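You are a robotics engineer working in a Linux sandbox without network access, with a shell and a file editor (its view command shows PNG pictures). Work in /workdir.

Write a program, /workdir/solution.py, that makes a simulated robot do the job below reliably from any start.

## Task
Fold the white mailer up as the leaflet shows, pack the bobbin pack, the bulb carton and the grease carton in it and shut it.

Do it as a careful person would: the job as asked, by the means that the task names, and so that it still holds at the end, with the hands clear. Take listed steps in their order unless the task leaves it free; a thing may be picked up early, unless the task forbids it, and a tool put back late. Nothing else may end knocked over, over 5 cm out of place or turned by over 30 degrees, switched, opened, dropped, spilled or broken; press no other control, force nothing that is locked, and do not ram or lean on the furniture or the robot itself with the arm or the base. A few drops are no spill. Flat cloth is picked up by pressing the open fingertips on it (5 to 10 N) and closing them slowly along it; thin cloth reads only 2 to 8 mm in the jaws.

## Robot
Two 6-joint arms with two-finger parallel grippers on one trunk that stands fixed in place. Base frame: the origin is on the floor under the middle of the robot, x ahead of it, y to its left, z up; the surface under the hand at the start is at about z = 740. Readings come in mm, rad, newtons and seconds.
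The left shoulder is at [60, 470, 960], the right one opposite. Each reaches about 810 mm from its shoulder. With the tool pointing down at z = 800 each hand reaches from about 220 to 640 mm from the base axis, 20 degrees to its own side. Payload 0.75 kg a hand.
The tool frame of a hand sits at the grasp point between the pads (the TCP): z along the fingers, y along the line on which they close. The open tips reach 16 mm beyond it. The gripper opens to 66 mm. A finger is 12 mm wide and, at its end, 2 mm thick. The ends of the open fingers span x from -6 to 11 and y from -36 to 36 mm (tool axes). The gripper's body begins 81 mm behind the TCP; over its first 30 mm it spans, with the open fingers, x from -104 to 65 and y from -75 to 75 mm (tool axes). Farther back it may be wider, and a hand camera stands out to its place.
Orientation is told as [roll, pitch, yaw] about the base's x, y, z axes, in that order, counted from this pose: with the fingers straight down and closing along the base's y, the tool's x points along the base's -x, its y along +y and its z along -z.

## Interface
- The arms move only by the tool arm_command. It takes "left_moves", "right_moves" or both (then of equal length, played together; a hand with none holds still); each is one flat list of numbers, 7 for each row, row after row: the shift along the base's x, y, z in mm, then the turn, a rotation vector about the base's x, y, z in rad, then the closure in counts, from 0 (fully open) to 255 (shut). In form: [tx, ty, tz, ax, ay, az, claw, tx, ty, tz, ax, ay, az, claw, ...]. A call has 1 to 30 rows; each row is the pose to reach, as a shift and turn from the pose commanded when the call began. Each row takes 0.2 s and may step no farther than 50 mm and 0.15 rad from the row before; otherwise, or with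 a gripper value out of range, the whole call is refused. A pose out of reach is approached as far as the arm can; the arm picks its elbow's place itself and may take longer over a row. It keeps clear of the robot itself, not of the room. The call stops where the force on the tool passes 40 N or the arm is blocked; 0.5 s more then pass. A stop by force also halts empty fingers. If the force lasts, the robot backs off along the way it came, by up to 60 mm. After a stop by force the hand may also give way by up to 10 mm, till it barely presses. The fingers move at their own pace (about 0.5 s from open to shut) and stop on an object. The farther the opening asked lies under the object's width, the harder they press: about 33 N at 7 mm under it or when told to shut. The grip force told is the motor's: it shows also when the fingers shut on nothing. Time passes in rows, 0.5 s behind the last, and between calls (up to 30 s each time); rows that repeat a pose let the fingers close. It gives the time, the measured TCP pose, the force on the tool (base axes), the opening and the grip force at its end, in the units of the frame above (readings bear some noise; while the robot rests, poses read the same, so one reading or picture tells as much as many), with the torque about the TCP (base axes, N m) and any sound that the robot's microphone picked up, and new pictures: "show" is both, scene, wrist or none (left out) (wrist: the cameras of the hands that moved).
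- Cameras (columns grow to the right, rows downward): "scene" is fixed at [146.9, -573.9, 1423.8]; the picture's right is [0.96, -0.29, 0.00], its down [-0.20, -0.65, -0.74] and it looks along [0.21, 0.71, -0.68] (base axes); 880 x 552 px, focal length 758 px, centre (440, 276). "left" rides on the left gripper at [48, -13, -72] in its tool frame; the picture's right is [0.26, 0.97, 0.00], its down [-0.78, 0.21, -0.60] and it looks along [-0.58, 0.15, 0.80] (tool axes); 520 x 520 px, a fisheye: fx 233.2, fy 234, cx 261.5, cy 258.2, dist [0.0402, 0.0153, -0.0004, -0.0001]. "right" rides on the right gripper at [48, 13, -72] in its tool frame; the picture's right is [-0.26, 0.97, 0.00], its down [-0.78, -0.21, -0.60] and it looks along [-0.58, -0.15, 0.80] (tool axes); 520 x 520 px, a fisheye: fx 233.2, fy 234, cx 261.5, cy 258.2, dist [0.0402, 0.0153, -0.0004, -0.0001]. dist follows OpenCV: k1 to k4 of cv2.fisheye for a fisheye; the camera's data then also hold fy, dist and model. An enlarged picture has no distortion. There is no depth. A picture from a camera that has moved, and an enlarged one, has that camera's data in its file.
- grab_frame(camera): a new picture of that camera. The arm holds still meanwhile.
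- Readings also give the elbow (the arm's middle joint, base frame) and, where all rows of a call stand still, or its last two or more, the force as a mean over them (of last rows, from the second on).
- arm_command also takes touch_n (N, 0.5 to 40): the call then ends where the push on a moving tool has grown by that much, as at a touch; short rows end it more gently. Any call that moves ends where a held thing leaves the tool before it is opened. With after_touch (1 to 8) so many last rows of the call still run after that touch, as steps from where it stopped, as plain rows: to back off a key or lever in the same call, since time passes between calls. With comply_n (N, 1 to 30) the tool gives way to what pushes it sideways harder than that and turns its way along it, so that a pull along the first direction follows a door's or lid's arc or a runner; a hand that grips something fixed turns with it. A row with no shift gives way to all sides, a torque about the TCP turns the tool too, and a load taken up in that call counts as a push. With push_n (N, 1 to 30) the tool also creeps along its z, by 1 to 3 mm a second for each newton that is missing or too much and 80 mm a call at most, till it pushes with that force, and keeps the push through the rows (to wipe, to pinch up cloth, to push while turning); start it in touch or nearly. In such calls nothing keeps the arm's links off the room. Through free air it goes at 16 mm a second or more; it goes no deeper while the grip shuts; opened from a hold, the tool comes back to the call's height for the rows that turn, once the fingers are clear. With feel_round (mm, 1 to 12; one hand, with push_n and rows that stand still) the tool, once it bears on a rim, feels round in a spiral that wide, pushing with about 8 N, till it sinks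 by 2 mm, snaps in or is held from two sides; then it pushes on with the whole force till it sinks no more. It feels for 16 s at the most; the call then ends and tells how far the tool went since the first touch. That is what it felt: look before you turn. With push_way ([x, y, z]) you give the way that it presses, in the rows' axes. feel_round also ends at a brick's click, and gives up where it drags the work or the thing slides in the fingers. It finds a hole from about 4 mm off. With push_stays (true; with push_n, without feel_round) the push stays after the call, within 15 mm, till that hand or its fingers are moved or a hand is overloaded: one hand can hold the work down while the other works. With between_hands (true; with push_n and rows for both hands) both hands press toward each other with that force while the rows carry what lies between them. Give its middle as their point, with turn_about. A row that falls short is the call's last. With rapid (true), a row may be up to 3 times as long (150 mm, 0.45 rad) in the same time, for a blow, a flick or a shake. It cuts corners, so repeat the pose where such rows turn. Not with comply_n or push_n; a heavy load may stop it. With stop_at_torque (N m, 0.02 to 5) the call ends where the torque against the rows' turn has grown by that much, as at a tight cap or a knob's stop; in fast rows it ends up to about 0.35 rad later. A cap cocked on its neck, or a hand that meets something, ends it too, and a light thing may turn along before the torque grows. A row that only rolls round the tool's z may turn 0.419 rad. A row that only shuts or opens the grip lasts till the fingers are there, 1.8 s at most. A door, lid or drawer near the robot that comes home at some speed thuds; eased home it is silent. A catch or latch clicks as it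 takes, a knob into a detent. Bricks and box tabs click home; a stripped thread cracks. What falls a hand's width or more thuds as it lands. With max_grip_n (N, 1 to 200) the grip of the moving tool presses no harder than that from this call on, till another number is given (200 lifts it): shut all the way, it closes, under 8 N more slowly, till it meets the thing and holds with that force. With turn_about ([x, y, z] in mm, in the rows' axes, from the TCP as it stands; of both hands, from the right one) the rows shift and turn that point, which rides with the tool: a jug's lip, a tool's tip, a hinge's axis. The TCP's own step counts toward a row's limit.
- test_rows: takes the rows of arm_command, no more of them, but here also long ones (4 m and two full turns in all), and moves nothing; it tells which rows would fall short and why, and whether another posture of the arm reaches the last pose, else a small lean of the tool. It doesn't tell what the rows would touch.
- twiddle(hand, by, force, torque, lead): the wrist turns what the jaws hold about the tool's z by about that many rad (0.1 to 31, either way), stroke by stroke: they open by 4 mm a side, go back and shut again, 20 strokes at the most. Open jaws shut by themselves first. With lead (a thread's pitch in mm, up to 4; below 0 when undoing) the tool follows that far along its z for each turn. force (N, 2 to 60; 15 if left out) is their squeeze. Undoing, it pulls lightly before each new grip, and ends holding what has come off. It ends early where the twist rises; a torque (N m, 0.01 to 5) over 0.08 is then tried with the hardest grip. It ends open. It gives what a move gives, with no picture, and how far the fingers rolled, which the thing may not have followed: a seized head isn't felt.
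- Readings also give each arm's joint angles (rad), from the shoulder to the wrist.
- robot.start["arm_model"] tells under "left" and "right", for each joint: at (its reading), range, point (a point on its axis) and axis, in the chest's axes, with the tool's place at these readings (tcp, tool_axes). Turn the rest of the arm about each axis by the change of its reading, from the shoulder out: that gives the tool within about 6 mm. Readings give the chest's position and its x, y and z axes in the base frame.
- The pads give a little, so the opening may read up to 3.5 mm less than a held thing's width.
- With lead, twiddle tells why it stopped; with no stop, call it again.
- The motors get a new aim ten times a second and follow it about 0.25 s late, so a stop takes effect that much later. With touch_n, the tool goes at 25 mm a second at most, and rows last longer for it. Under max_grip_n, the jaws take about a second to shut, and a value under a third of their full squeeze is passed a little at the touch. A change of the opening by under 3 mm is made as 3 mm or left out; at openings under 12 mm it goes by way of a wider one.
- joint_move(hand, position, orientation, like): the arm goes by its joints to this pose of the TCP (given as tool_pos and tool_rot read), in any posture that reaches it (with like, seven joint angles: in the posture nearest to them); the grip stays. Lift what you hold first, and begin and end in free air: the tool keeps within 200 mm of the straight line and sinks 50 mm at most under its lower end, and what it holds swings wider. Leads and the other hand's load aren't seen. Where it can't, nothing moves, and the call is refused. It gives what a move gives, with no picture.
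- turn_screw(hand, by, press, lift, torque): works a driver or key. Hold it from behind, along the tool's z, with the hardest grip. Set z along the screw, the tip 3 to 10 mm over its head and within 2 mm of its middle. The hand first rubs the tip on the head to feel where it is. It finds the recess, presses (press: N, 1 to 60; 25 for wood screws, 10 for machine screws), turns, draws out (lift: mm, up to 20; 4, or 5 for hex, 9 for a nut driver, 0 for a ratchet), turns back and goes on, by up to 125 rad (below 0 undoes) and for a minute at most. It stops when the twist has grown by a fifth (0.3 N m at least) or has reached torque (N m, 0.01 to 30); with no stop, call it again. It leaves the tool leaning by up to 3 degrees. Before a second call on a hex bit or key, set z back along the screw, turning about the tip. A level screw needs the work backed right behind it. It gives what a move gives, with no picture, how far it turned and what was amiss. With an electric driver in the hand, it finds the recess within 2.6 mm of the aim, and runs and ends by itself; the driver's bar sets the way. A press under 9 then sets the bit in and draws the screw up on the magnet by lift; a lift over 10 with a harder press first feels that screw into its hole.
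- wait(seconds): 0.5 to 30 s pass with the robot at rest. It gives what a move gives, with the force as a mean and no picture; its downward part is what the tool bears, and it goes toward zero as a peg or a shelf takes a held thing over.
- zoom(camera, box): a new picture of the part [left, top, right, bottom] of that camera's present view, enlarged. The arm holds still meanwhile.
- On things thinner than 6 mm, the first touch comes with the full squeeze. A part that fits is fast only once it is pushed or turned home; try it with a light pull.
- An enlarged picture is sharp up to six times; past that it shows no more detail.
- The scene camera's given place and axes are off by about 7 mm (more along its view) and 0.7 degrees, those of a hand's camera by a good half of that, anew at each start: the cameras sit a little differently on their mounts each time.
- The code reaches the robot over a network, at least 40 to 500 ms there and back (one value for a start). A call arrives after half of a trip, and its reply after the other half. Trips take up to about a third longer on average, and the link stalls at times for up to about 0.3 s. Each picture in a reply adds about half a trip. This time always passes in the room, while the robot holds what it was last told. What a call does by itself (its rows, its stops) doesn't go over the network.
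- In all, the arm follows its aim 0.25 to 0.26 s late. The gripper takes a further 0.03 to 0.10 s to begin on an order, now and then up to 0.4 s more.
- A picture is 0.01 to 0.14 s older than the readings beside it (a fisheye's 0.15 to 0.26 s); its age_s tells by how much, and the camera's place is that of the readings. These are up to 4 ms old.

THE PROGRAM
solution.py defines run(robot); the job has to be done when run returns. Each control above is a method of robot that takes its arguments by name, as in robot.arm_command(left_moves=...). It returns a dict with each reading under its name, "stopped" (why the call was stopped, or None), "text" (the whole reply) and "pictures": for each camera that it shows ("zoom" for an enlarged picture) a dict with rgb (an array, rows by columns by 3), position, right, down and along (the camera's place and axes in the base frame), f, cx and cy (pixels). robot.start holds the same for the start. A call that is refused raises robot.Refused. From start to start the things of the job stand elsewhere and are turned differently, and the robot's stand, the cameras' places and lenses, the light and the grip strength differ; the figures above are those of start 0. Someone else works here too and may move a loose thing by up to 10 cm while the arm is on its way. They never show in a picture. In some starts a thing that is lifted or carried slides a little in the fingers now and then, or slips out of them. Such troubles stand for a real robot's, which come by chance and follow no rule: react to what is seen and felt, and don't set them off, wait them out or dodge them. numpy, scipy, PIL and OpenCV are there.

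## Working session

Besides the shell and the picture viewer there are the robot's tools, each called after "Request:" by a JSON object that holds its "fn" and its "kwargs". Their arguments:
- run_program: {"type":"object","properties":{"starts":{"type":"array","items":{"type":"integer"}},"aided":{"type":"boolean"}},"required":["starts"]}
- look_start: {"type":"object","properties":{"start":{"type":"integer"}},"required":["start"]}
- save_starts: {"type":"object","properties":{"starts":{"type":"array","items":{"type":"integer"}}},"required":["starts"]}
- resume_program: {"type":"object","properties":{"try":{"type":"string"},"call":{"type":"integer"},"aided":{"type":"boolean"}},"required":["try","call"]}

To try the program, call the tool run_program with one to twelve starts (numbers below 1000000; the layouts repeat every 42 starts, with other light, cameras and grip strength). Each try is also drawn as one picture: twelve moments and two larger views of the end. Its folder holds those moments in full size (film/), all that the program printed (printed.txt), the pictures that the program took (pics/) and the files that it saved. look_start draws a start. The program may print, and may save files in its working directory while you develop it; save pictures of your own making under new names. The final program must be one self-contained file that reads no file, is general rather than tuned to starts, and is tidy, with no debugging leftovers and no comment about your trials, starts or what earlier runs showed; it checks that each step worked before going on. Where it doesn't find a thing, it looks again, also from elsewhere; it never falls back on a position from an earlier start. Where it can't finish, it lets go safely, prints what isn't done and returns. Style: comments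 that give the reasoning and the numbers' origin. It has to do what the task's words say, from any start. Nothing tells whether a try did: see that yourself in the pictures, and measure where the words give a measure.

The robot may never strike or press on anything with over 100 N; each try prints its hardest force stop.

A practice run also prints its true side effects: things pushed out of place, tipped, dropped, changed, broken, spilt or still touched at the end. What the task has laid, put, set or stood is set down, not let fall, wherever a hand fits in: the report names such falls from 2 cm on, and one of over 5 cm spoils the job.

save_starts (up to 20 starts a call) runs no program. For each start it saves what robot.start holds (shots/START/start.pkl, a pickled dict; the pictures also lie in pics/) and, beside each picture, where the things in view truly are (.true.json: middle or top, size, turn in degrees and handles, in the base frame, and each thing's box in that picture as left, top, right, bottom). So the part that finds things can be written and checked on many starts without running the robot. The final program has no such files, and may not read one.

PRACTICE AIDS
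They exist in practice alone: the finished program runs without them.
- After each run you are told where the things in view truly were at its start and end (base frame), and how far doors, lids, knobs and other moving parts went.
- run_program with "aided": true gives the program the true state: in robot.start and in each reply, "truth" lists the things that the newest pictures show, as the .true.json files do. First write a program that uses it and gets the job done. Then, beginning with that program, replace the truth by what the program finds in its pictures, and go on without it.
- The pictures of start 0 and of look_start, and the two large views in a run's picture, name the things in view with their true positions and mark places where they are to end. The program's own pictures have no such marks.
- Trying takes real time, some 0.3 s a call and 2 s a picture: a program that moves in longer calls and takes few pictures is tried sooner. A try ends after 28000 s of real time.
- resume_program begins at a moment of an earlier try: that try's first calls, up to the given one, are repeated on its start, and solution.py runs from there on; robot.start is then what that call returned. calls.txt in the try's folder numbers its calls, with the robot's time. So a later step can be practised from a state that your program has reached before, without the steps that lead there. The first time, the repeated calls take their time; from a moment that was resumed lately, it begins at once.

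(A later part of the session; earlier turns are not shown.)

```bash
cd /workdir; cat src/p6_hands.py; ls runs | tail -20; ls runs/103_start76/pics | tail -40; cat runs/103_start76/printed.txt
```

```text
# ---------------------------------------------------------------- handling the mailer and the cartons

def posed(row, side=RIGHT):
    """A goal from (x, y, z, azimuth, lean, camera, gap), which are given for the mailer's right side."""
    x, y, z, azimuth, lean, camera, gap = row
    if side == LEFT:
        x, azimuth, camera = -x, 180 - azimuth, 180 - camera
    return vec(x, y, z), leaning(azimuth, lean, camera), gap


def moved(goal, way):
    """The goal shifted, and without its push."""
    return goal[0] + way, goal[1], goal[2]


def backed(goal, distance):
    """The goal drawn back along its fingers."""
    return moved(goal, -distance * goal[1][:, 2])


def raised(goal, height):
    return moved(goal, height * Z)


def across(rot, toward):
    """The fingers' closing line, signed to point toward a side."""
    return rot[:, 1] * np.sign(rot[:, 1] @ toward)


def spoke(angle):
    """The way a wall on the back crease points when it is folded so far."""
    return vec(0, cos(angle), sin(angle))


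# The pinch on the upright front wall: off its middle and leaning out, which leaves the far side to the other hand.
HANDLE = (32, -57, 39, -2, 35, 180, 30)
PACKING_LEAN = 17                # along a carton and away from the open lid, which the hand's body then misses
GRIP = 20                        # on a carton: many times what its weight needs, and well under the full squeeze
BITE = 10                        # how far the fingertips reach down a carton; the lowest is 17 mm high
# A grasp is (lean, end, camera): the hand leans along the carton toward one end, its camera up (1) or down (-1).
# The strong leans reach cartons that lie far off or close before the leaflet.
GRASPS = [(lean, end, camera) for end in (1, -1)
          for lean, camera in ((PACKING_LEAN, 1), (PACKING_LEAN, -1), (32, -1), (45, -1))]
HANDY_SPOT = vec(400, -130)      # the middle of the ground that the right hand reaches with any grasp
SITE_TOLERANCE = vec(7, 10, 5)   # x, y, yaw: within this of a site the strokes keep inside the arms' reach


class Hands(Cell):
    """Ways to watch, hold and move the mailer and the cartons."""

    def __init__(self, robot):
        super().__init__(robot)
        self.pinch = None        # the side whose hand has the front wall, with its place and axes in the mailer's frame
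        self.load = None         # the hand that has a carton, the carton's name and the grasp
        self.vouched = None      # a carton whose place the views from above have just confirmed
        self.sure = {}           # folds that the locked walls fix; fitted anew in each picture they would drift

    def see(self, *hands, loose=(), search=0):
        """Bring the model up to date. `loose`: degrees by which creases may be off; `search`: mm for the site."""
        views, before = [self.rig.look(hand) for hand in hands], self.box.bent(self.sure)
        fit = locate(views, before, search, search / 2) if search else follow(views, before, loose)
        if not convincing(fit):
            raise Unfinished("the mailer does not look as it should")
        self.box = fit.mailer.bent(self.sure)
        if self.pinch:           # the hand is where it was, whatever the model now says
            side, tip, rot = self.pinch
            self.pinch = side, self.box.local(before.world(tip)), self.box.rot.T @ before.rot @ rot
        if np.abs((self.box.site - before.site) * (1, 1, 2)).max() > 25 and not search:
            raise Unfinished("the mailer has moved")

    def review(self, loose):
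        """Seek the mailer and the cartons afresh from high up."""
        for y in LOOKOUTS:
            views = self.lookout(y, leans=(12,))
            # Someone may have moved it by 100 mm, on top of what the failed step did.
            fit = follow(views, locate(views, self.box, 132, 42, loose=loose).mailer, loose)
            if convincing(fit):
                self.box = fit.mailer.bent(self.sure)
                with suppress(Unfinished):       # a carton may be hidden for now
                    self.find_cartons(list(self.cartons), views)
                return
        raise Unfinished("the mailer is not in sight")

    def get_clear(self):
        """Set down what is held, take the load off and draw both hands back along their fingers."""
        if self.load:
            hand, name, grasp = self.load
            with suppress(Unfinished):
                self.put(*(self.grasp_goal(self.cartons[name], grasp, 0, up) for up in (40, 0.5)))
        if self.pinch:
            with suppress(Unfinished):
                self.let_go()
        self.load = self.pinch = None
        for hand, arm in self.arms.items():
            here = Goal(*arm.pose(), arm.gap)
            gap = min(66, arm.width + 20) if arm.width > arm.gap + 1.2 else arm.gap
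            if here.tip[2] < TABLE + 230:        # the upright flap ends 205 mm up
                room, back = self.gauge(hand), -here.rot[:, 2]
                ways = [here._replace(tip=here.tip + way, gap=gap) for way in (60 * back, 30 * back, 40 * Z)]
                out = max(ways, key=lambda goal: min(0, self.ease(hand, [goal], room)))
                with suppress(Unfinished):
                    self.rig.move(**{hand: [here] + [here._replace(gap=gap)] * 3})
                    self.rig.move(**{hand: out}, pace=10, max_grip_n=200)

    def require(self, name, angle):
        """The last look must have shown a crease folded at least so far."""
        if self.box.folds[name] < angle:
            raise Unfinished(f"the {title(name)} stands at {self.box.folds[name]:.0f} degrees only")

    def expect(self, folds):
        """Note how creases should stand after a stroke; the next look starts from there."""
        self.box = self.box.bent(folds)

    def hold(self, hand, spot, rot, force, favour=None):
        """Press the card down with both open fingertips, and return the tool axes at which both bear.

        A degree of tilt lifts one finger by a millimetre, so the hand is rocked till the torque shows the load
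        shared. Where that is a close call, the finger on the side of `favour` gets more of it.
        """
        spot, arm = vec(*spot, CARD - 1), self.arms[hand]
        self.fly(hand, (spot + 12 * Z, rot, 66))
        self.go(hand, (spot, rot, 66), (spot, rot, 66, -force * Z), pace=4, touching=True, max_grip_n=200)
        axis = unit(np.cross(rot[:, 1], Z))
        sense = 0 if favour is None else np.sign(np.cross(favour, Z) @ axis)
        tilt, step, last = 0, 0.8, 0
        for _ in range(8):
            torque = vec(*self.rig.reply[hand + "_torque"]) @ self.box.rot @ axis
            share = torque / max(arm.force[2], 5) / 0.033        # 1 if all rests on one finger, 33 mm off the middle
            step /= 2 if share * last < 0 else 1
            if abs(share) < 0.45 or (step < 0.5 and share * sense > 0) or step < 0.15:
                break
            last, tilt = share, tilt + step * np.sign(share)
            self.go(hand, (spot, about(axis, tilt) @ rot, 66, -force * Z), touching=True)
        return about(axis, tilt) @ rot

    def unhold(self, hand, height=30):
        """Lift a pressing hand straight up, so that it does not wipe the blank along."""
        tip, rot = self.arms[hand].pose()
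        self.rig.move(**{hand: [Goal(tip + up * Z, rot, self.arms[hand].gap) for up in (8, height)]}, pace=8)

    def route(self, site):
        """Sites on the way to a site, each drawn back as far as it takes to miss the leaflet."""
        sites = np.linspace(self.box.site, site, 3 + int(np.abs((site - self.box.site) / (25, 25, 8)).max()))
        wanted = min(12, self.table.before_leaflet(self.low_outline(self.box)).min())
        for between in sites[1:-1]:
            while self.table.before_leaflet(self.low_outline(self.box.at(between))).min() < wanted:
                between[0] -= 3
        return sites

    @staticmethod
    def low_outline(mailer):
        """The mailer's edges that are low enough to push a carton or the leaflet's stand."""
        points = mailer.outline()
        return points[points[:, 2] < TABLE + 30]

    def drag(self, hand, holds, site, force=20):
        """Slide the mailer under two fingertips, which grip card (0.65) better than card grips the table (0.4).

        `holds` are (spot, axes) to choose from. They lie on narrow panels: a wide one cannot be turned on the spot.
        """
        arm, room = self.arms[hand], self.gauge(hand, ["mailer"])

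        def slip(hold):
            """By how much the fingers' way is too short: a degree of turn takes about 1.5 mm of sliding."""
            stroke = np.linalg.norm(self.box.at(aim).world((*hold[0], 0)) - self.box.world((*hold[0], 0)))
            return max(0, 1.5 * abs(aim[2] - self.box.site[2]) - stroke)

        def worth(hold):
            ease = self.ease_along(hand, (vec(*hold[0], 20), hold[1], 66), aim, room)
            return min(12, ease) - 0.2 * slip(hold)

        for _ in range(5):
            miss = np.abs(self.box.site - site) / SITE_TOLERANCE
            if miss.max() < 1:
                return
            aim = vec(*site[:2], self.box.site[2]) if miss[2] < 1 and miss.max() < 3 else site
            spot, rot = max(holds, key=worth)
            self.fly(hand, (vec(*spot, 55), rot, 66))
            self.see(hand)
            sites = self.route(aim)
            sites[:, 1] += min(25, 2 * slip((spot, rot))) * sin(np.linspace(0, 180, len(sites)))      # a longer way
            rot = self.hold(hand, spot, rot, force)
            goal = (self.at(hand) * (1, 1, 0) + (CARD - 1) * Z, rot, 66, -force * Z)
            path = [self.box.at(between).goal(*goal) for between in sites]
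            ways = np.diff([step.tip for step in path], axis=0)
            pulls = [0.4 * force * way / max(np.linalg.norm(way), 5) for way in ways]        # the table's friction
            path = [step._replace(push=step.push + pull) for step, pull in zip(path, pulls[:1] + pulls)]
            self.rig.move(**{hand: path}, pace=8, touching=True)
            last = path[-1]
            for _ in range(4):           # the soft arm may still have stopped short
                miss = (path[-1].tip - arm.pose()[0]) * (1, 1, 0)
                if np.linalg.norm(miss) < 3:
                    break
                last = last._replace(tip=last.tip + 0.8 * miss)
                self.rig.move(**{hand: last}, pace=8, touching=True)
            self.box = self.box.at(aim)
            self.go(hand, (self.at(hand) * (1, 1, 0) + (CARD - 1) * Z, *goal[1:]), touching=True)
            self.unhold(hand, 50)
            try:
                self.see(hand, search=48)
            except Unfinished:
                self.review({})
        if (np.abs(self.box.site - site) / SITE_TOLERANCE).max() > 2:
            raise Unfinished("the mailer does not slide to where the hands can work on it")

    def ease_along(self, hand, goal, site, room):
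        """The room for a hand that rides on the mailer to a site; none if its wrist would have to unwind."""
        goals = [self.box.at(between).goal(*goal) for between in self.route(site)]
        least = self.ease(hand, goals, room)
        if least > -np.inf and np.abs(np.diff([self.arms[hand].angles(*g[:2]) for g in goals], axis=0)).max() > 1:
            return -np.inf
        return least

    def grab(self, side):
        """Pinch the front wall, by which the half-made box is held, tipped and carried."""
        hand, opened = hand_of(side), posed(HANDLE, side)
        self.fly(hand, backed(opened, 45))
        self.see(hand)
        self.go(hand, backed(opened, 45), opened, pace=10, max_grip_n=200)
        self.settle(hand, opened)
        self.pinch = side, *opened[:2]
        self.bear(*[self.handle()] * 3)

    def handle(self, gap=0, push=0, roll=0, up=0):
        """A goal for the pinching hand; `roll` tips the mailer about the bottom edge on that hand's side."""
        side, tip, rot = self.pinch
        edge, tipped = vec(side * 83, 0, 0), about(Y, side * roll)
        return edge + tipped @ (tip - edge) + up * Z, tipped @ rot, gap, -push * Z

    def has_card(self, hand):
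        """One layer of card reads 2 to 3 mm in the jaws."""
        return 1 < self.arms[hand].width < 6

    def bear(self, *goals, pace=8):
        """Move the pinching hand, and make sure that it still has the wall."""
        hand = hand_of(self.pinch[0])
        self.go(hand, *goals, pace=pace, touching=True)
        if not self.has_card(hand):
            raise Unfinished("the front wall is not between the fingers")

    def carry(self, site, up=4):
        """Move the pinched mailer to a site, just off the table."""
        self.bear(self.handle(up=up))
        self.box = self.box.at(site)
        self.bear(self.handle(up=up), self.handle(), pace=10)

    def let_go(self):
        """Take the load off before the fingers open; the arm's spring would fling the box."""
        hand, shut, opened = hand_of(self.pinch[0]), self.handle(), self.handle(30)
        self.pinch = None
        self.go(hand, shut, pace=8, touching=True)
        self.go(hand, opened, opened, backed(opened, 45), pace=12)

    @staticmethod
    def grasp_goal(carton, grasp, gap=0, up=0):
        """The fingers across a carton's width, or so far above that."""
        lean, end, camera = grasp
        way = carton.yaw + 90 * end
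        height = carton.floor + carton.size[2] - BITE + up
        return Goal(vec(carton.x, carton.y, height), leaning(way, lean, way + 90 + 90 * camera), gap)

    def grasp_ease(self, hand, carton, grasp, room):
        """The room for a grasp and the way down to it."""
        goals = [self.grasp_goal(carton, grasp, carton.size[0] + 14, up) for up in (0, 25, 70)]
        return self.ease(hand, goals, room)

    def sight(self, hand, name):
        """Check a carton's place from close by. False if it has moved; its new place is then known."""
        carton, vouched, self.vouched = self.cartons[name], self.vouched == name, None
        found = fit_carton([self.rig.look(hand)], name, carton.floor)
        if found and found[1] > 0.45:
            self.cartons[name] = found[0]._replace(yaw=carton.yaw + carton.twist(found[0]))
            return carton.matches(found[0])
        if not vouched:          # glare or shade may spoil the near view; views from above that agree will do
            self.find_cartons([name])
            self.vouched = name if carton.matches(self.cartons[name]) else None
        return vouched

    def pick(self, hand, name, grasp):
        """Take a carton up. False if it has moved or did not come along."""
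        self.travel(hand, self.grasp_goal(self.cartons[name], grasp, 66, 60))
        if not self.sight(hand, name):
            return False
        carton = self.cartons[name]
        room = self.gauge(hand, [name])
        gap = max((min(66, carton.size[0] + extra) for extra in (26, 20, 14, 10)),       # the widest that has room
                  key=lambda gap: min(4, self.ease(hand, [self.grasp_goal(carton, grasp, gap)], room)))
        above, down = (self.grasp_goal(carton, grasp, gap, up) for up in (BITE + 10, 0))
        self.rig.move(**{hand: above}, max_grip_n=GRIP)
        self.rig.settle(within=1.5, **{hand: above})
        self.rig.move(**{hand: down}, pace=8)
        self.rig.move(**{hand: [down._replace(gap=0)] * 5})
        if self.holds(hand, carton):
            self.rig.move(**{hand: self.grasp_goal(carton, grasp, 0, 12)}, pace=6)
        if self.holds(hand, carton):
            self.load = hand, name, grasp
            return True
        self.rig.move(**{hand: [self.here(hand)._replace(gap=gap)] * 2 + [self.grasp_goal(carton, grasp, gap, 60)]})
        return False

    def holds(self, hand, carton):
        """The jaws read the carton's width, less the pads' give."""
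        return abs(self.arms[hand].width - carton.size[0] + 1) < 4

    def put(self, approach, goal):
        """Bring the held carton over the goal and set it down there. False if it was lost or turned on the way."""
        hand, name, grasp = self.load
        carton, arm = self.cartons[name], self.arms[hand]
        held = self.grasp_goal(carton, grasp)
        bring = partial(self.travel, hand, approach, [name], (carton.cloud() - held.tip) @ held.rot, pace=18)
        if not bring():          # a slip has cut the move short
            bring()
        near = goal._replace(tip=goal.tip + 18 * unit(approach.tip - goal.tip))
        if arm.width > 10:       # however it has slid, what is still in the jaws is taken down before they open
            self.rig.move(**{hand: near}, pace=10)
            self.rig.settle(within=1.5, **{hand: near})
        if arm.width > 10:
            self.rig.move(**{hand: goal}, pace=6)
        arrived, self.load = self.holds(hand, carton), None
        # Open wider than the diagonal, by which a carton that has rolled would wedge and come up again.
        opened = self.here(hand)._replace(gap=np.hypot(*carton.size[::2]) + 3)
        self.rig.move(**{hand: [opened] * 3 + [approach._replace(gap=min(66, carton.size[0] + 22))]}, pace=12)
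        return arrived

    def places(self, name, free, yaws):
        """Places (x, y, yaw) for a carton that `free` allows, and the room that they leave round it."""
        places = np.array([(x, y, yaw) for x in range(220, 700, 12) for y in range(-340, 340, 12) for yaw in yaws],
                          float)
        rim = np.array([(x, y, 0) for x in (-0.5, 0.5) for y in (-0.5, 0, 0.5)]) * self.cartons[name].size
        rims = np.einsum("nij,kj->nki", Rotation.from_euler("z", places[:, 2:], degrees=True).as_matrix(), rim)
        rims += (places * (1, 1, 0) + TABLE * Z)[:, None]
        others = cKDTree(np.vstack([vec(0, 0, 0), *(c.cloud() for n, c in self.cartons.items() if n != name)]))
        # Well on the table, and an open finger's room from the other cartons.
        spare = np.minimum.reduce([self.table.margin(rims) - 8, free(rims), others.query(rims)[0] - 24]).min(1)
        return places[spare > 0], spare[spare > 0]

    def plan_shift(self, name, free, handy, mailer):
        """A call that lifts a carton to a place that `free` allows, if possible to a `handy` one; or None."""
        carton, (places, spare) = self.cartons[name], self.places(name, free, range(0, 360, 15))
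        lengthwise = np.column_stack([-sin(places[:, 2]), cos(places[:, 2]), 0 * spare])

        def span(hand, lean, end):
            """How far the arm must stretch for a grasp at each place."""
            wrist = places * (1, 1, 0) + (TABLE + 10) * Z + HAND_LENGTH * (cos(lean) * Z + end * sin(lean) * lengthwise)
            return np.linalg.norm(wrist - self.arms[hand].points[1], axis=1)

        # Best are roomy places, from which the right hand can pack later without stretching, and upright grasps.
        later = np.minimum(span("right", PACKING_LEAN, 1), span("right", PACKING_LEAN, -1))
        options = []
        for hand in HANDS:
            room = self.gauge(hand, [name, "partner"], mailer=mailer)
            for grasp in GRASPS:
                ease = self.grasp_ease(hand, carton, grasp, room)
                if ease > -5:
                    worth = 2 * np.minimum(spare, 15) - 0.3 * (later - 560).clip(0, 100) - 0.02 * later
                    worth += 6 * min(ease, 3) - 0.1 * grasp[0] + 4 * (hand == "right")
                    within = np.flatnonzero(span(hand, *grasp[:2]) < REACH)
                    for k in within[np.argsort(-worth[within])[:120:2]]:
                        x, y, yaw = places[k]
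                        options.append((worth[k], hand, grasp, room, carton._replace(x=x, y=y, yaw=yaw)))
        plan = None
        for _, hand, grasp, room, there in sorted(options, key=lambda option: -option[0]):
            if self.grasp_ease(hand, there, grasp, room) > 2:
                if handy(there):
                    return partial(self.shift, hand, grasp, there)
                plan = plan or partial(self.shift, hand, grasp, there)
        return plan

    def shift(self, hand, grasp, there):
        """Lift a carton to another place on the table. The caller sees from the cartons' places if it got there."""
        self.give_way(hand)
        if self.pick(hand, there.name, grasp):
            if self.put(self.grasp_goal(there, grasp, 0, 40), self.grasp_goal(there, grasp, 0, 0.5)):
                self.cartons[there.name] = there
            else:
                self.find_cartons([there.name])

    def top_goal(self, hand, carton, lean, up=0, push=0):
        """Shut fingertips on a carton's top, with the hand leaning toward its shoulder."""
        tip = vec(carton.x, carton.y, carton.floor + carton.size[2] + up)
        way = np.degrees(np.arctan2(*(self.arms[hand].points[1] - tip)[1::-1]))
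        return Goal(tip, leaning(way, lean, way), 0, -push * Z)

    def plan_haul(self, name, mailer):
        """A call that slides a carton, which no hand can lift to a good place, toward the right hand; or None."""
        carton = self.cartons[name]
        others = [other.cloud() for other in self.cartons.values() if other is not carton]
        things = cKDTree(np.vstack([self.low_outline(mailer), *others])[:, :2])
        places, _ = self.places(name, lambda rims: things.query(rims[..., :2])[0] - 16, [carton.yaw])
        start, rim = vec(carton.x, carton.y), carton.cloud()[:, :2]
        gain = np.linalg.norm(start - HANDY_SPOT) - np.linalg.norm(places[:, :2] - HANDY_SPOT, axis=1)
        rooms = {hand: self.gauge(hand, [name, "partner"], mailer=mailer) for hand in HANDS[::-1]}
        ways = [(hand, lean) for lean in (25, 38, 50) for hand, room in rooms.items()
                if self.ease(hand, [self.top_goal(hand, carton, lean, up) for up in (0, 45)], room) > 0]
        for k in np.argsort(-gain)[:(gain > 30).sum():3] if ways else ():        # the longest free slide first
            steps = np.linspace(start, places[k, :2], 9)[1:]
            if things.query((steps - start)[:, None] + rim)[0].min() < min(8, things.query(rim)[0].min()):
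                continue
            for hand, lean in ways:
                goals = [self.top_goal(hand, carton._replace(x=x, y=y), lean) for x, y in steps[::-2]]
                if self.ease(hand, goals, rooms[hand]) > 2:
                    return partial(self.haul, hand, lean, carton._replace(x=places[k, 0], y=places[k, 1]))
        return None

    def haul(self, hand, lean, there):
        """Slide a carton under the shut fingertips, which press with 12 N."""
        self.give_way(hand)
        self.travel(hand, self.top_goal(hand, self.cartons[there.name], lean, 45)._replace(gap=66))
        if not self.sight(hand, there.name):
            return
        carton = self.cartons[there.name]
        behind = 4 * unit((carton.x - there.x, carton.y - there.y, 0))      # so that the pull does not tip it over
        for stop, heights in ((carton, ((25, 0), (6, 0), (0, 0), (0, 12))), (there, ((0, 12), (0, 0), (45, 0)))):
            goals = [self.top_goal(hand, stop, lean, *height) for height in heights]
            self.rig.move(**{hand: [goal._replace(tip=goal.tip + behind) for goal in goals]}, pace=6, touching=True)
        self.rig.move(**{hand: self.here(hand)._replace(gap=66)})
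        self.find_cartons([there.name], [self.rig.look(hand)])
099_start5
100_start16
101_start21
101_start23
101_start24
101_start25
101_start27
101_start28
102_start32
102_start33
102_start34
102_start35
102_start62
102_start72
103_start45
103_start49
103_start54
103_start76
103_start78
103_start80
630_left.json
630_left.png
631_right.json
631_right.png
634_right.json
634_right.png
650_left.json
650_left.png
651_right.json
651_right.png
661_left.json
661_left.png
662_right.json
662_right.png
665_right.json
665_right.png
668_left.json
668_left.png
669_right.json
669_right.png
675_left.json
675_left.png
676_right.json
676_right.png
679_right.json
679_right.png
682_left.json
682_left.png
683_right.json
683_right.png
689_left.json
689_left.png
690_right.json
690_right.png
694_right.json
694_right.png
697_left.json
697_left.png
698_right.json
698_right.png
Trying again: the lid panel stands at 69 degrees only.
Trying again: the lid panel stands at 71 degrees only.
Trying again: the lid panel stands at 70 degrees only.
Stopped: the lid panel stands at 71 degrees only. Not done: shutting the lid.
```

```bash
cd /workdir; ls runs/103_start76; ls runs/103_start76/pics | grep png | sed -n '1,400p' | tr '\n' ' '; echo; sed -n '440,640p' runs/103_start76/calls.txt | cut -c1-150 | grep -n -i "grab\|max_grip" | head -60; cat tmp/t60.py
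```

```text
calls.txt
film
film.png
pics
printed.txt
solution.py
000_left.png 000_right.png 000_scene.png 003_left.png 005_right.png 009_left.png 010_right.png 017_left.png 023_left.png 027_left.png 031_left.png 035_left.png 042_left.png 045_left.png 054_right.png 056_right.png 061_right.png 064_right.png 068_right.png 070_right.png 073_right.png 078_left.png 079_right.png 083_left.png 084_right.png 090_right.png 106_left.png 120_left.png 125_left.png 129_left.png 132_left.png 136_left.png 139_left.png 143_left.png 147_left.png 153_right.png 156_right.png 159_right.png 162_right.png 165_right.png 168_right.png 171_right.png 176_left.png 177_right.png 180_left.png 181_right.png 186_left.png 190_left.png 191_right.png 215_left.png 216_right.png 232_left.png 233_right.png 235_right.png 248_right.png 253_left.png 254_right.png 265_left.png 266_right.png 268_left.png 269_right.png 281_left.png 282_right.png 288_left.png 289_right.png 295_right.png 303_right.png 310_left.png 311_right.png 320_left.png 321_right.png 326_left.png 327_right.png 338_left.png 339_right.png 344_right.png 354_right.png 359_left.png 360_right.png 366_left.png 367_right.png 370_left.png 371_right.png 376_left.png 377_right.png 385_left.png 386_right.png 393_left.png 394_right.png 396_left.png 397_right.png 402_left.png 403_right.png 409_left.png 418_right.png 424_right.png 452_right.png 465_left.png 471_left.png 498_right.png 502_right.png 512_right.png 514_right.png 517_right.png 527_right.png 530_right.png 533_right.png 543_right.png 546_right.png 560_left.png 561_right.png 569_right.png 578_right.png 583_left.png 584_right.png 590_left.png 599_left.png 604_left.png 605_right.png 621_left.png 622_right.png 630_left.png 631_right.png 634_right.png 650_left.png 651_right.png 661_left.png 662_right.png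 665_right.png 668_left.png 669_right.png 675_left.png 676_right.png 679_right.png 682_left.png 683_right.png 689_left.png 690_right.png 694_right.png 697_left.png 698_right.png 
7:446 1306.6 s grab_frame
10:449 1318.2 s grab_frame
20:459 1342.2 s grab_frame
22:461 1347.2 s grab_frame
25:464 1359.0 s grab_frame
35:474 1382.0 s grab_frame
37:476 1386.1 s grab_frame
40:479 1398.5 s grab_frame
50:489 1422.8 s grab_frame
53:492 1438.1 s grab_frame
66:505 1475.9 s grab_frame
67:506 1476.1 s grab_frame
75:514 1485.9 s grab_frame
84:523 1518.0 s grab_frame
89:528 1535.5 s grab_frame
90:529 1535.7 s grab_frame
95:534 1543.0 s grab_frame
104:543 1574.8 s grab_frame
109:548 1591.4 s grab_frame
110:549 1591.6 s grab_frame
125:564 1649.9 s grab_frame
126:565 1650.1 s grab_frame
134:573 1660.1 s grab_frame
135:574 1660.3 s grab_frame
138:577 1674.4 s grab_frame
154:593 1709.9 s grab_frame
155:594 1710.1 s grab_frame
164:603 1737.3 s grab_frame
165:604 1737.5 s grab_frame
168:607 1746.6 s grab_frame
171:610 1753.3 s grab_frame
172:611 1753.5 s grab_frame
178:617 1767.7 s grab_frame
179:618 1767.9 s grab_frame
182:621 1777.5 s grab_frame
185:624 1783.7 s grab_frame
186:625 1783.9 s grab_frame
192:631 1797.7 s grab_frame
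193:632 1797.9 s grab_frame
196:635 1807.5 s grab_frame
199:638 1814.0 s grab_frame
200:639 1814.2 s grab_frame
from lib2 import *
from PIL import Image
def view_raw(run,f,n,width=66):
    d=f'/workdir/runs/{run}/'; st=start(n); h=f.split('_')[-1]
    a=Arm(h,st); p=json.load(open(d+'pics/'+f+'.json')); p['rgb']=np.array(Image.open(d+'pics/'+f+'.png').convert('RGB')); p['position']=vec(*p['position'])
    rot=camera_axes(p)@a.lens[1].T; tcp=p['position']-rot@a.lens[0]; a.q=a.angles(tcp+rot@TIP,rot); a.width=width
    return p,a
if __name__=='__main__':
    run='102_start34'; d=f'/workdir/runs/{run}/pics/'
    # calibrate the right arm on the flat blank's pictures
    st=start(34); arms={h:Arm(h,st) for h in HANDS}; V=[]
    for f in '153 155 159 162 164 168 171'.split():
        p,a=view_raw(run,f+'_right',34); arms['right'].q=a.q; V.append(View(p,arms['right'],[arms['right']]))
    m=max((locate([v],Mailer(315,115,-88),36,12,loose=FLAT,wobble=3) for v in V[:3]),key=merit).mailer; m=Mailer(*m.site)
    M=[x for v in V for x in locate([v],m,36,6,loose=FLAT,wobble=3).matches]
    box,blur,S=calibrate(arms,[(m,M)]); print(box.site,blur); A=arms['right']; A.offsets,A.mount=S[1][:6],S[1][6:]; A.white=np.median([v.white for v in V],axis=0)
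    B=Mailer(*PACKING_SITES[0],{**OPEN_BOX,'lid':0}); out=[]; keep=[]
    for f,w in (('547',54),('549',66),('564',32),('566',66),('582',34),('585',34)):
        p,a=view_raw(run,f+'_right',34); A.q=a.q; A.width=w; v=View(p,A,[A]); fit=follow([v],B,{}); 
        if convincing(fit): B=fit.mailer
        s=f'{f} {B.site} tip {B.local(A.pose()[0])}'; im=p['rgb'][:,:,::-1].copy(); keep.append((v,B))
        for n in CARTONS:
            r=fit_carton([v],n)
            if r: s+=f' | {n[:3]} {B.local(vec(r[0].x,r[0].y,TABLE))[:2]} {r[0].yaw-B.site[2]:.0f} {r[1]:.2f}'; cv2.polylines(im,[cv2.convexHull(v.project(r[0].world(CUBE)).astype(np.int32))],True,(255,0,255))
        print(s); out.append(im)
    mosaic(out[2:5],3,520,'tmp/m.png')
    pickle.dump((A.offsets,A.mount,A.white,B.site),open('tmp/cal34.pkl','wb'))
```

```bash
cd /workdir; cat tmp/mosaic.py; d=runs/103_start76/pics; python3 tmp/mosaic.py tmp/m.png 3 520 $d/514_right.png $d/530_right.png $d/546_right.png $d/621_left.png $d/622_right.png $d/698_right.png; d=runs/103_start80/pics; ls $d | grep png | tail -60 | tr '\n' ' '
```

```text
import sys,cv2,numpy as np
def mosaic(files,cols,w,out,labels=None):
    ims=[]
    for i,f in enumerate(files):
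        im=cv2.imread(f) if isinstance(f,str) else f
        h=int(im.shape[0]*w/im.shape[1])
        im=cv2.resize(im,(w,h),interpolation=cv2.INTER_AREA if w<im.shape[1] else cv2.INTER_CUBIC)
        if labels: cv2.putText(im,str(labels[i]),(5,18),0,0.55,(0,255,255),2)
        ims.append(im)
    H=max(i.shape[0] for i in ims)
    ims=[np.pad(i,((0,H-i.shape[0]),(0,0),(0,0))) for i in ims]
    while len(ims)%cols: ims.append(np.zeros_like(ims[0]))
    cv2.imwrite(out,np.vstack([np.hstack(ims[i:i+cols]) for i in range(0,len(ims),cols)]))
if __name__=='__main__':
    mosaic(sys.argv[4:],int(sys.argv[2]),int(sys.argv[3]),sys.argv[1],[f.split('/')[-1] for f in sys.argv[4:]])
431_right.png 441_left.png 442_right.png 448_left.png 449_right.png 451_left.png 452_right.png 458_left.png 459_right.png 464_left.png 477_right.png 483_right.png 512_right.png 527_left.png 533_left.png 560_right.png 562_right.png 574_right.png 578_right.png 590_right.png 595_right.png 607_right.png 613_left.png 625_left.png 629_left.png 645_left.png 651_right.png 666_left.png 667_right.png 672_right.png 681_right.png 687_left.png 688_right.png 696_left.png 705_left.png 710_right.png 724_left.png 725_right.png 743_left.png 744_right.png 749_left.png 750_right.png 753_right.png 771_left.png 772_right.png 781_left.png 782_right.png 785_right.png 790_left.png 791_right.png 797_left.png 798_right.png 801_right.png 806_left.png 807_right.png 813_left.png 814_right.png 818_right.png 823_left.png 824_right.png 
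```

View /workdir/tmp/m.png

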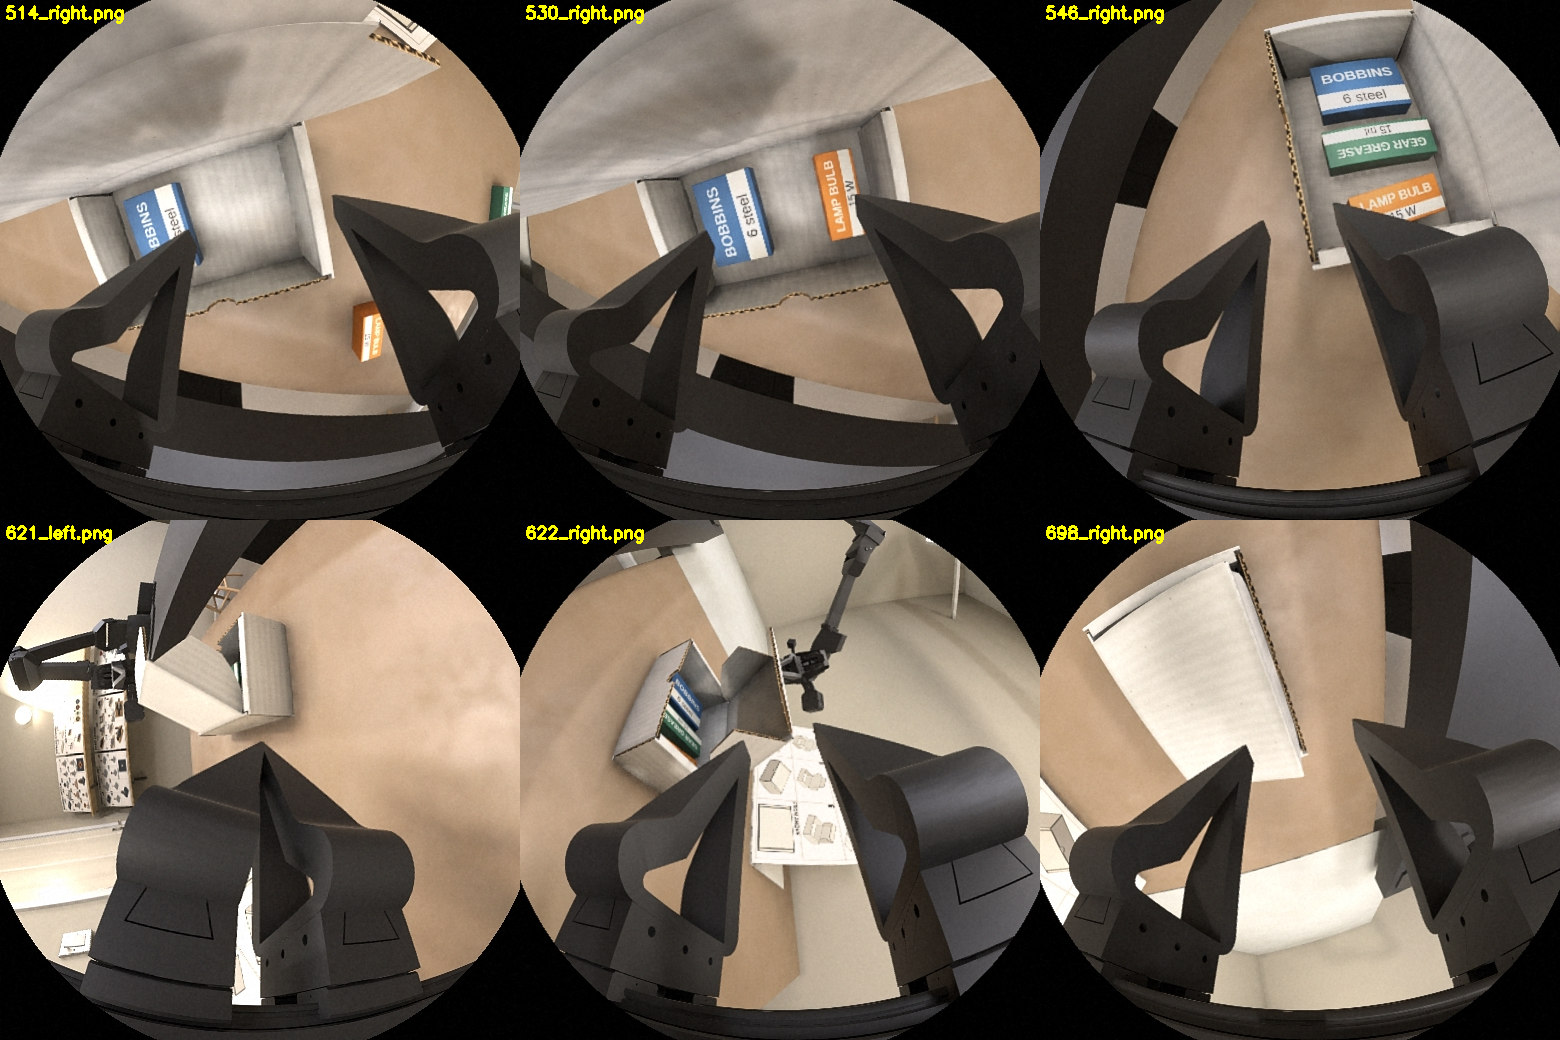

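```bash
cd /workdir; diff tmp/final_v1.py tmp/final_v2.py; grep -n "PANELS" -A32 src/p2_mailer.py | sed -n 1,60p; d=runs/103_start80/pics; python3 tmp/mosaic.py tmp/m.png 3 520 $d/629_left.png $d/651_right.png $d/744_right.png $d/771_left.png $d/772_right.png $d/824_right.png
```

```text
1007c1007
<         """Take a hand through free air to a goal, by the shortest of some detours that leaves room."""
---
>         """Take a hand through free air, by the shortest of some detours that leaves room. False if a grip is lost."""
1043c1043
<         self.rig.move(**{hand: best[1] + [goal]}, pace=pace)
---
>         return self.rig.move(**{hand: best[1] + [goal]}, pace=pace)
1496c1496
<         """Bring the held carton over the goal and set it down there. False if it was lost on the way."""
---
>         """Bring the held carton over the goal and set it down there. False if it was lost or turned on the way."""
1500,1503c1500,1504
<         self.travel(hand, approach, without=[name], load=(carton.cloud() - held.tip) @ held.rot, pace=18)
<         way = unit(approach.tip - goal.tip)
<         near = goal._replace(tip=goal.tip + 18 * way)
<         if self.holds(hand, carton):
---
>         bring = partial(self.travel, hand, approach, [name], (carton.cloud() - held.tip) @ held.rot, pace=18)
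>         if not bring():          # a slip has cut the move short
>             bring()
>         near = goal._replace(tip=goal.tip + 18 * unit(approach.tip - goal.tip))
>         if arm.width > 10:       # however it has slid, what is still in the jaws is taken down before they open
1505d1505
<         if self.holds(hand, carton):
1506a1507
>         if arm.width > 10:
1509,1511c1510,1512
<         opened = self.here(hand)._replace(gap=carton.size[0] + 6)        # no wider than the box has room for
<         away = approach._replace(gap=opened.gap) if arrived else opened
<         self.rig.move(**{hand: [opened] * 3 + [away]}, pace=12)
---
>         # Open wider than the diagonal, by which a carton that has rolled would wedge and come up again.
>         opened = self.here(hand)._replace(gap=np.hypot(*carton.size[::2]) + 3)
>         self.rig.move(**{hand: [opened] * 3 + [approach._replace(gap=min(66, carton.size[0] + 22))]}, pace=12)
1658,1660c1659,1661
< # x of each carton's place and the hand's tilt there. The box is 122 mm wide inside and the cartons add up to 102 mm,
< # which leaves a finger's room between them if the widest goes into the middle first.
< SLOTS = {"bobbin pack": (2, 0), "bulb carton": (42, -10), "grease carton": (-42, 11)}
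---
> # x of each carton's place and the hand's tilt there. The first two go to the sides, 10 mm clear of where the lid's
> # wings come down (x = 72); that leaves the third 10 mm on either side, and what its fingers nudge moves outward.
> SLOTS = {"bobbin pack": (-35, 10), "bulb carton": (44, -10), "grease carton": (10, 0)}
2094c2095
<         self.go(hand, top, raised(top, 35))
---
>         self.go(hand, top, raised(top, 20), moved(top, (0, -25, 40)))       # away from the lid, to have room to turn
2179c2180
<         for _ in range(10):
---
>         for attempt in range(10):
2181,2184c2182,2185
<             corners = self.box.local(self.cartons[name].world(CUBE))
<             # The middle carton must leave room for the others on both sides.
<             astray = SLOTS[name][1] == 0 and np.abs(corners[:, 0]).max() > 37 and ease > -1
<             if (np.abs(corners.mean(0)[:2]) < (70, 46)).all() and not astray:
---
>             x, y, _ = self.box.local(self.cartons[name].world(0))
>             # One that has fallen into another's place is taken up again, if the fingers have room for that.
>             astray = len(self.cartons) > 1 and abs(x - SLOTS[name][0]) > 16 and ease > -1 and attempt < 4
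>             if abs(x) < 70 and abs(y) < 46 and not astray:
16:PANELS = {
17-    "base": (None, (0, 0), None, mirrored([(83.3, -54), (83.3, 54)])),
18-    "front": ("base", (0, -54), -Y, mirrored([(0, -95.5), (7.4, -98.6), (10.5, -106), (80, -106), (80, -54)])),
19-    "back": ("base", (0, 54), Y, mirrored([(80, 54), (80, 107)])),
20-    "lid": ("back", (0, 107), Y, mirrored([(72.3, 107), (72.3, 211.5)])),
21-    "flap": ("lid", (0, 211.5), Y, mirrored([(67.3, 211.5), (67.3, 236), (65.6, 244.4), (60.9, 251.6), (53.7, 256.3),
22-                                             (45.3, 258)])),
23-}
24-EAR = [(80, 56.5), (126, 56.5), (129.3, 60), (129.3, 88), (104.5, 102.2), (80, 104.2)]
25-for _side in (LEFT, RIGHT):
26-    for _name, _parent, _x, _outline in [
27-            ("front ear", "front", 80, [(x, -y) for x, y in EAR[::-1]]),
28-            ("back ear", "back", 80, EAR),
29-            ("outer", "base", 83.3, [(83.3, -55), (136.4, -55), (136.4, 55), (83.3, 55)]),
30-            ("top", ("outer", _side), 136.4, [(136.4, -51.2), (143.1, -51.2), (143.1, 51.2), (136.4, 51.2)]),
31-            ("inner", ("top", _side), 143.1, [(143.1, -51), (193.4, -47.6), (193.4, -38), (196.2, -38), (196.2, -18),
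32-                                              (193.4, -18), (193.4, 18), (196.2, 18), (196.2, 38), (193.4, 38),
33-                                              (193.4, 47.6), (143.1, 51)]),
34-            ("wing", "lid", 72.3, [(72.3, 109.3), (80, 110.3), (88.5, 114.7), (100, 126), (108.7, 138.6), (115.7, 154),
35-                                   (115.7, 189.4), (72.3, 204.2)])]:
36:        PANELS[_name, _side] = (_parent, (_side * _x, 0), _side * X, [(_side * x, y) for x, y in _outline[::_side]])
37:NAMES = list(PANELS)
38-HINGES = NAMES[1:]
39-FLAT = dict.fromkeys(HINGES, 0.1)        # how far the creases of the unfolded blank may be off
40-
41-
42-def title(name):
43-    return f"{'left' if name[1] == LEFT else 'right'} {name[0]} panel" if isinstance(name, tuple) else f"{name} panel"
44-
45-
46-def lineage(name):
47:    return [] if name is None else [name] + lineage(PANELS[name][0])
48-
49-
50-# For each panel: the creases that it turns with.
51-CARRIES = np.array([[hinge in lineage(name) for hinge in HINGES] for name in NAMES])
52-GRID, CORNER = 0.5, vec(-200, -110)      # a chart of the blank that tells which panel a point is on
53-CHART = np.full((750, 800), -1, np.int32)
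54:for _k, _panel in enumerate(PANELS.values()):
55-    cv2.fillPoly(CHART, [np.round((np.array(_panel[3]) - CORNER) / GRID).astype(np.int32)], _k)
56-
57-
58-def panel_at(points):
59-    """The number of the panel at points of the flat blank, or -1."""
60-    cells = np.round((points - CORNER) / GRID).clip(0, (799, 749)).astype(int)
61-    return CHART[cells[..., 1], cells[..., 0]]
62-
63-
64-def trace_edges():
65-    """Points 4 mm apart on all outlines: place, outward normal, panel, and whether the card is cut there."""
66-    found = []
67:    for k, panel in enumerate(PANELS.values()):
68-        corners = np.array(panel[3], float)
69-        for a, b in zip(corners, np.roll(corners, -1, axis=0)):
70-            count = int(np.linalg.norm(b - a) / 4)
71-            for t in (np.arange(count) + 0.5) / count:
72-                point, out = a + t * (b - a), unit(b - a)[::-1] * (1, -1)
73-                found.append(((*point, CARD / 2), (*out, 0), k, panel_at(point + 0.9 * out) < 0))
74-    return map(np.array, zip(*found))
75-
```

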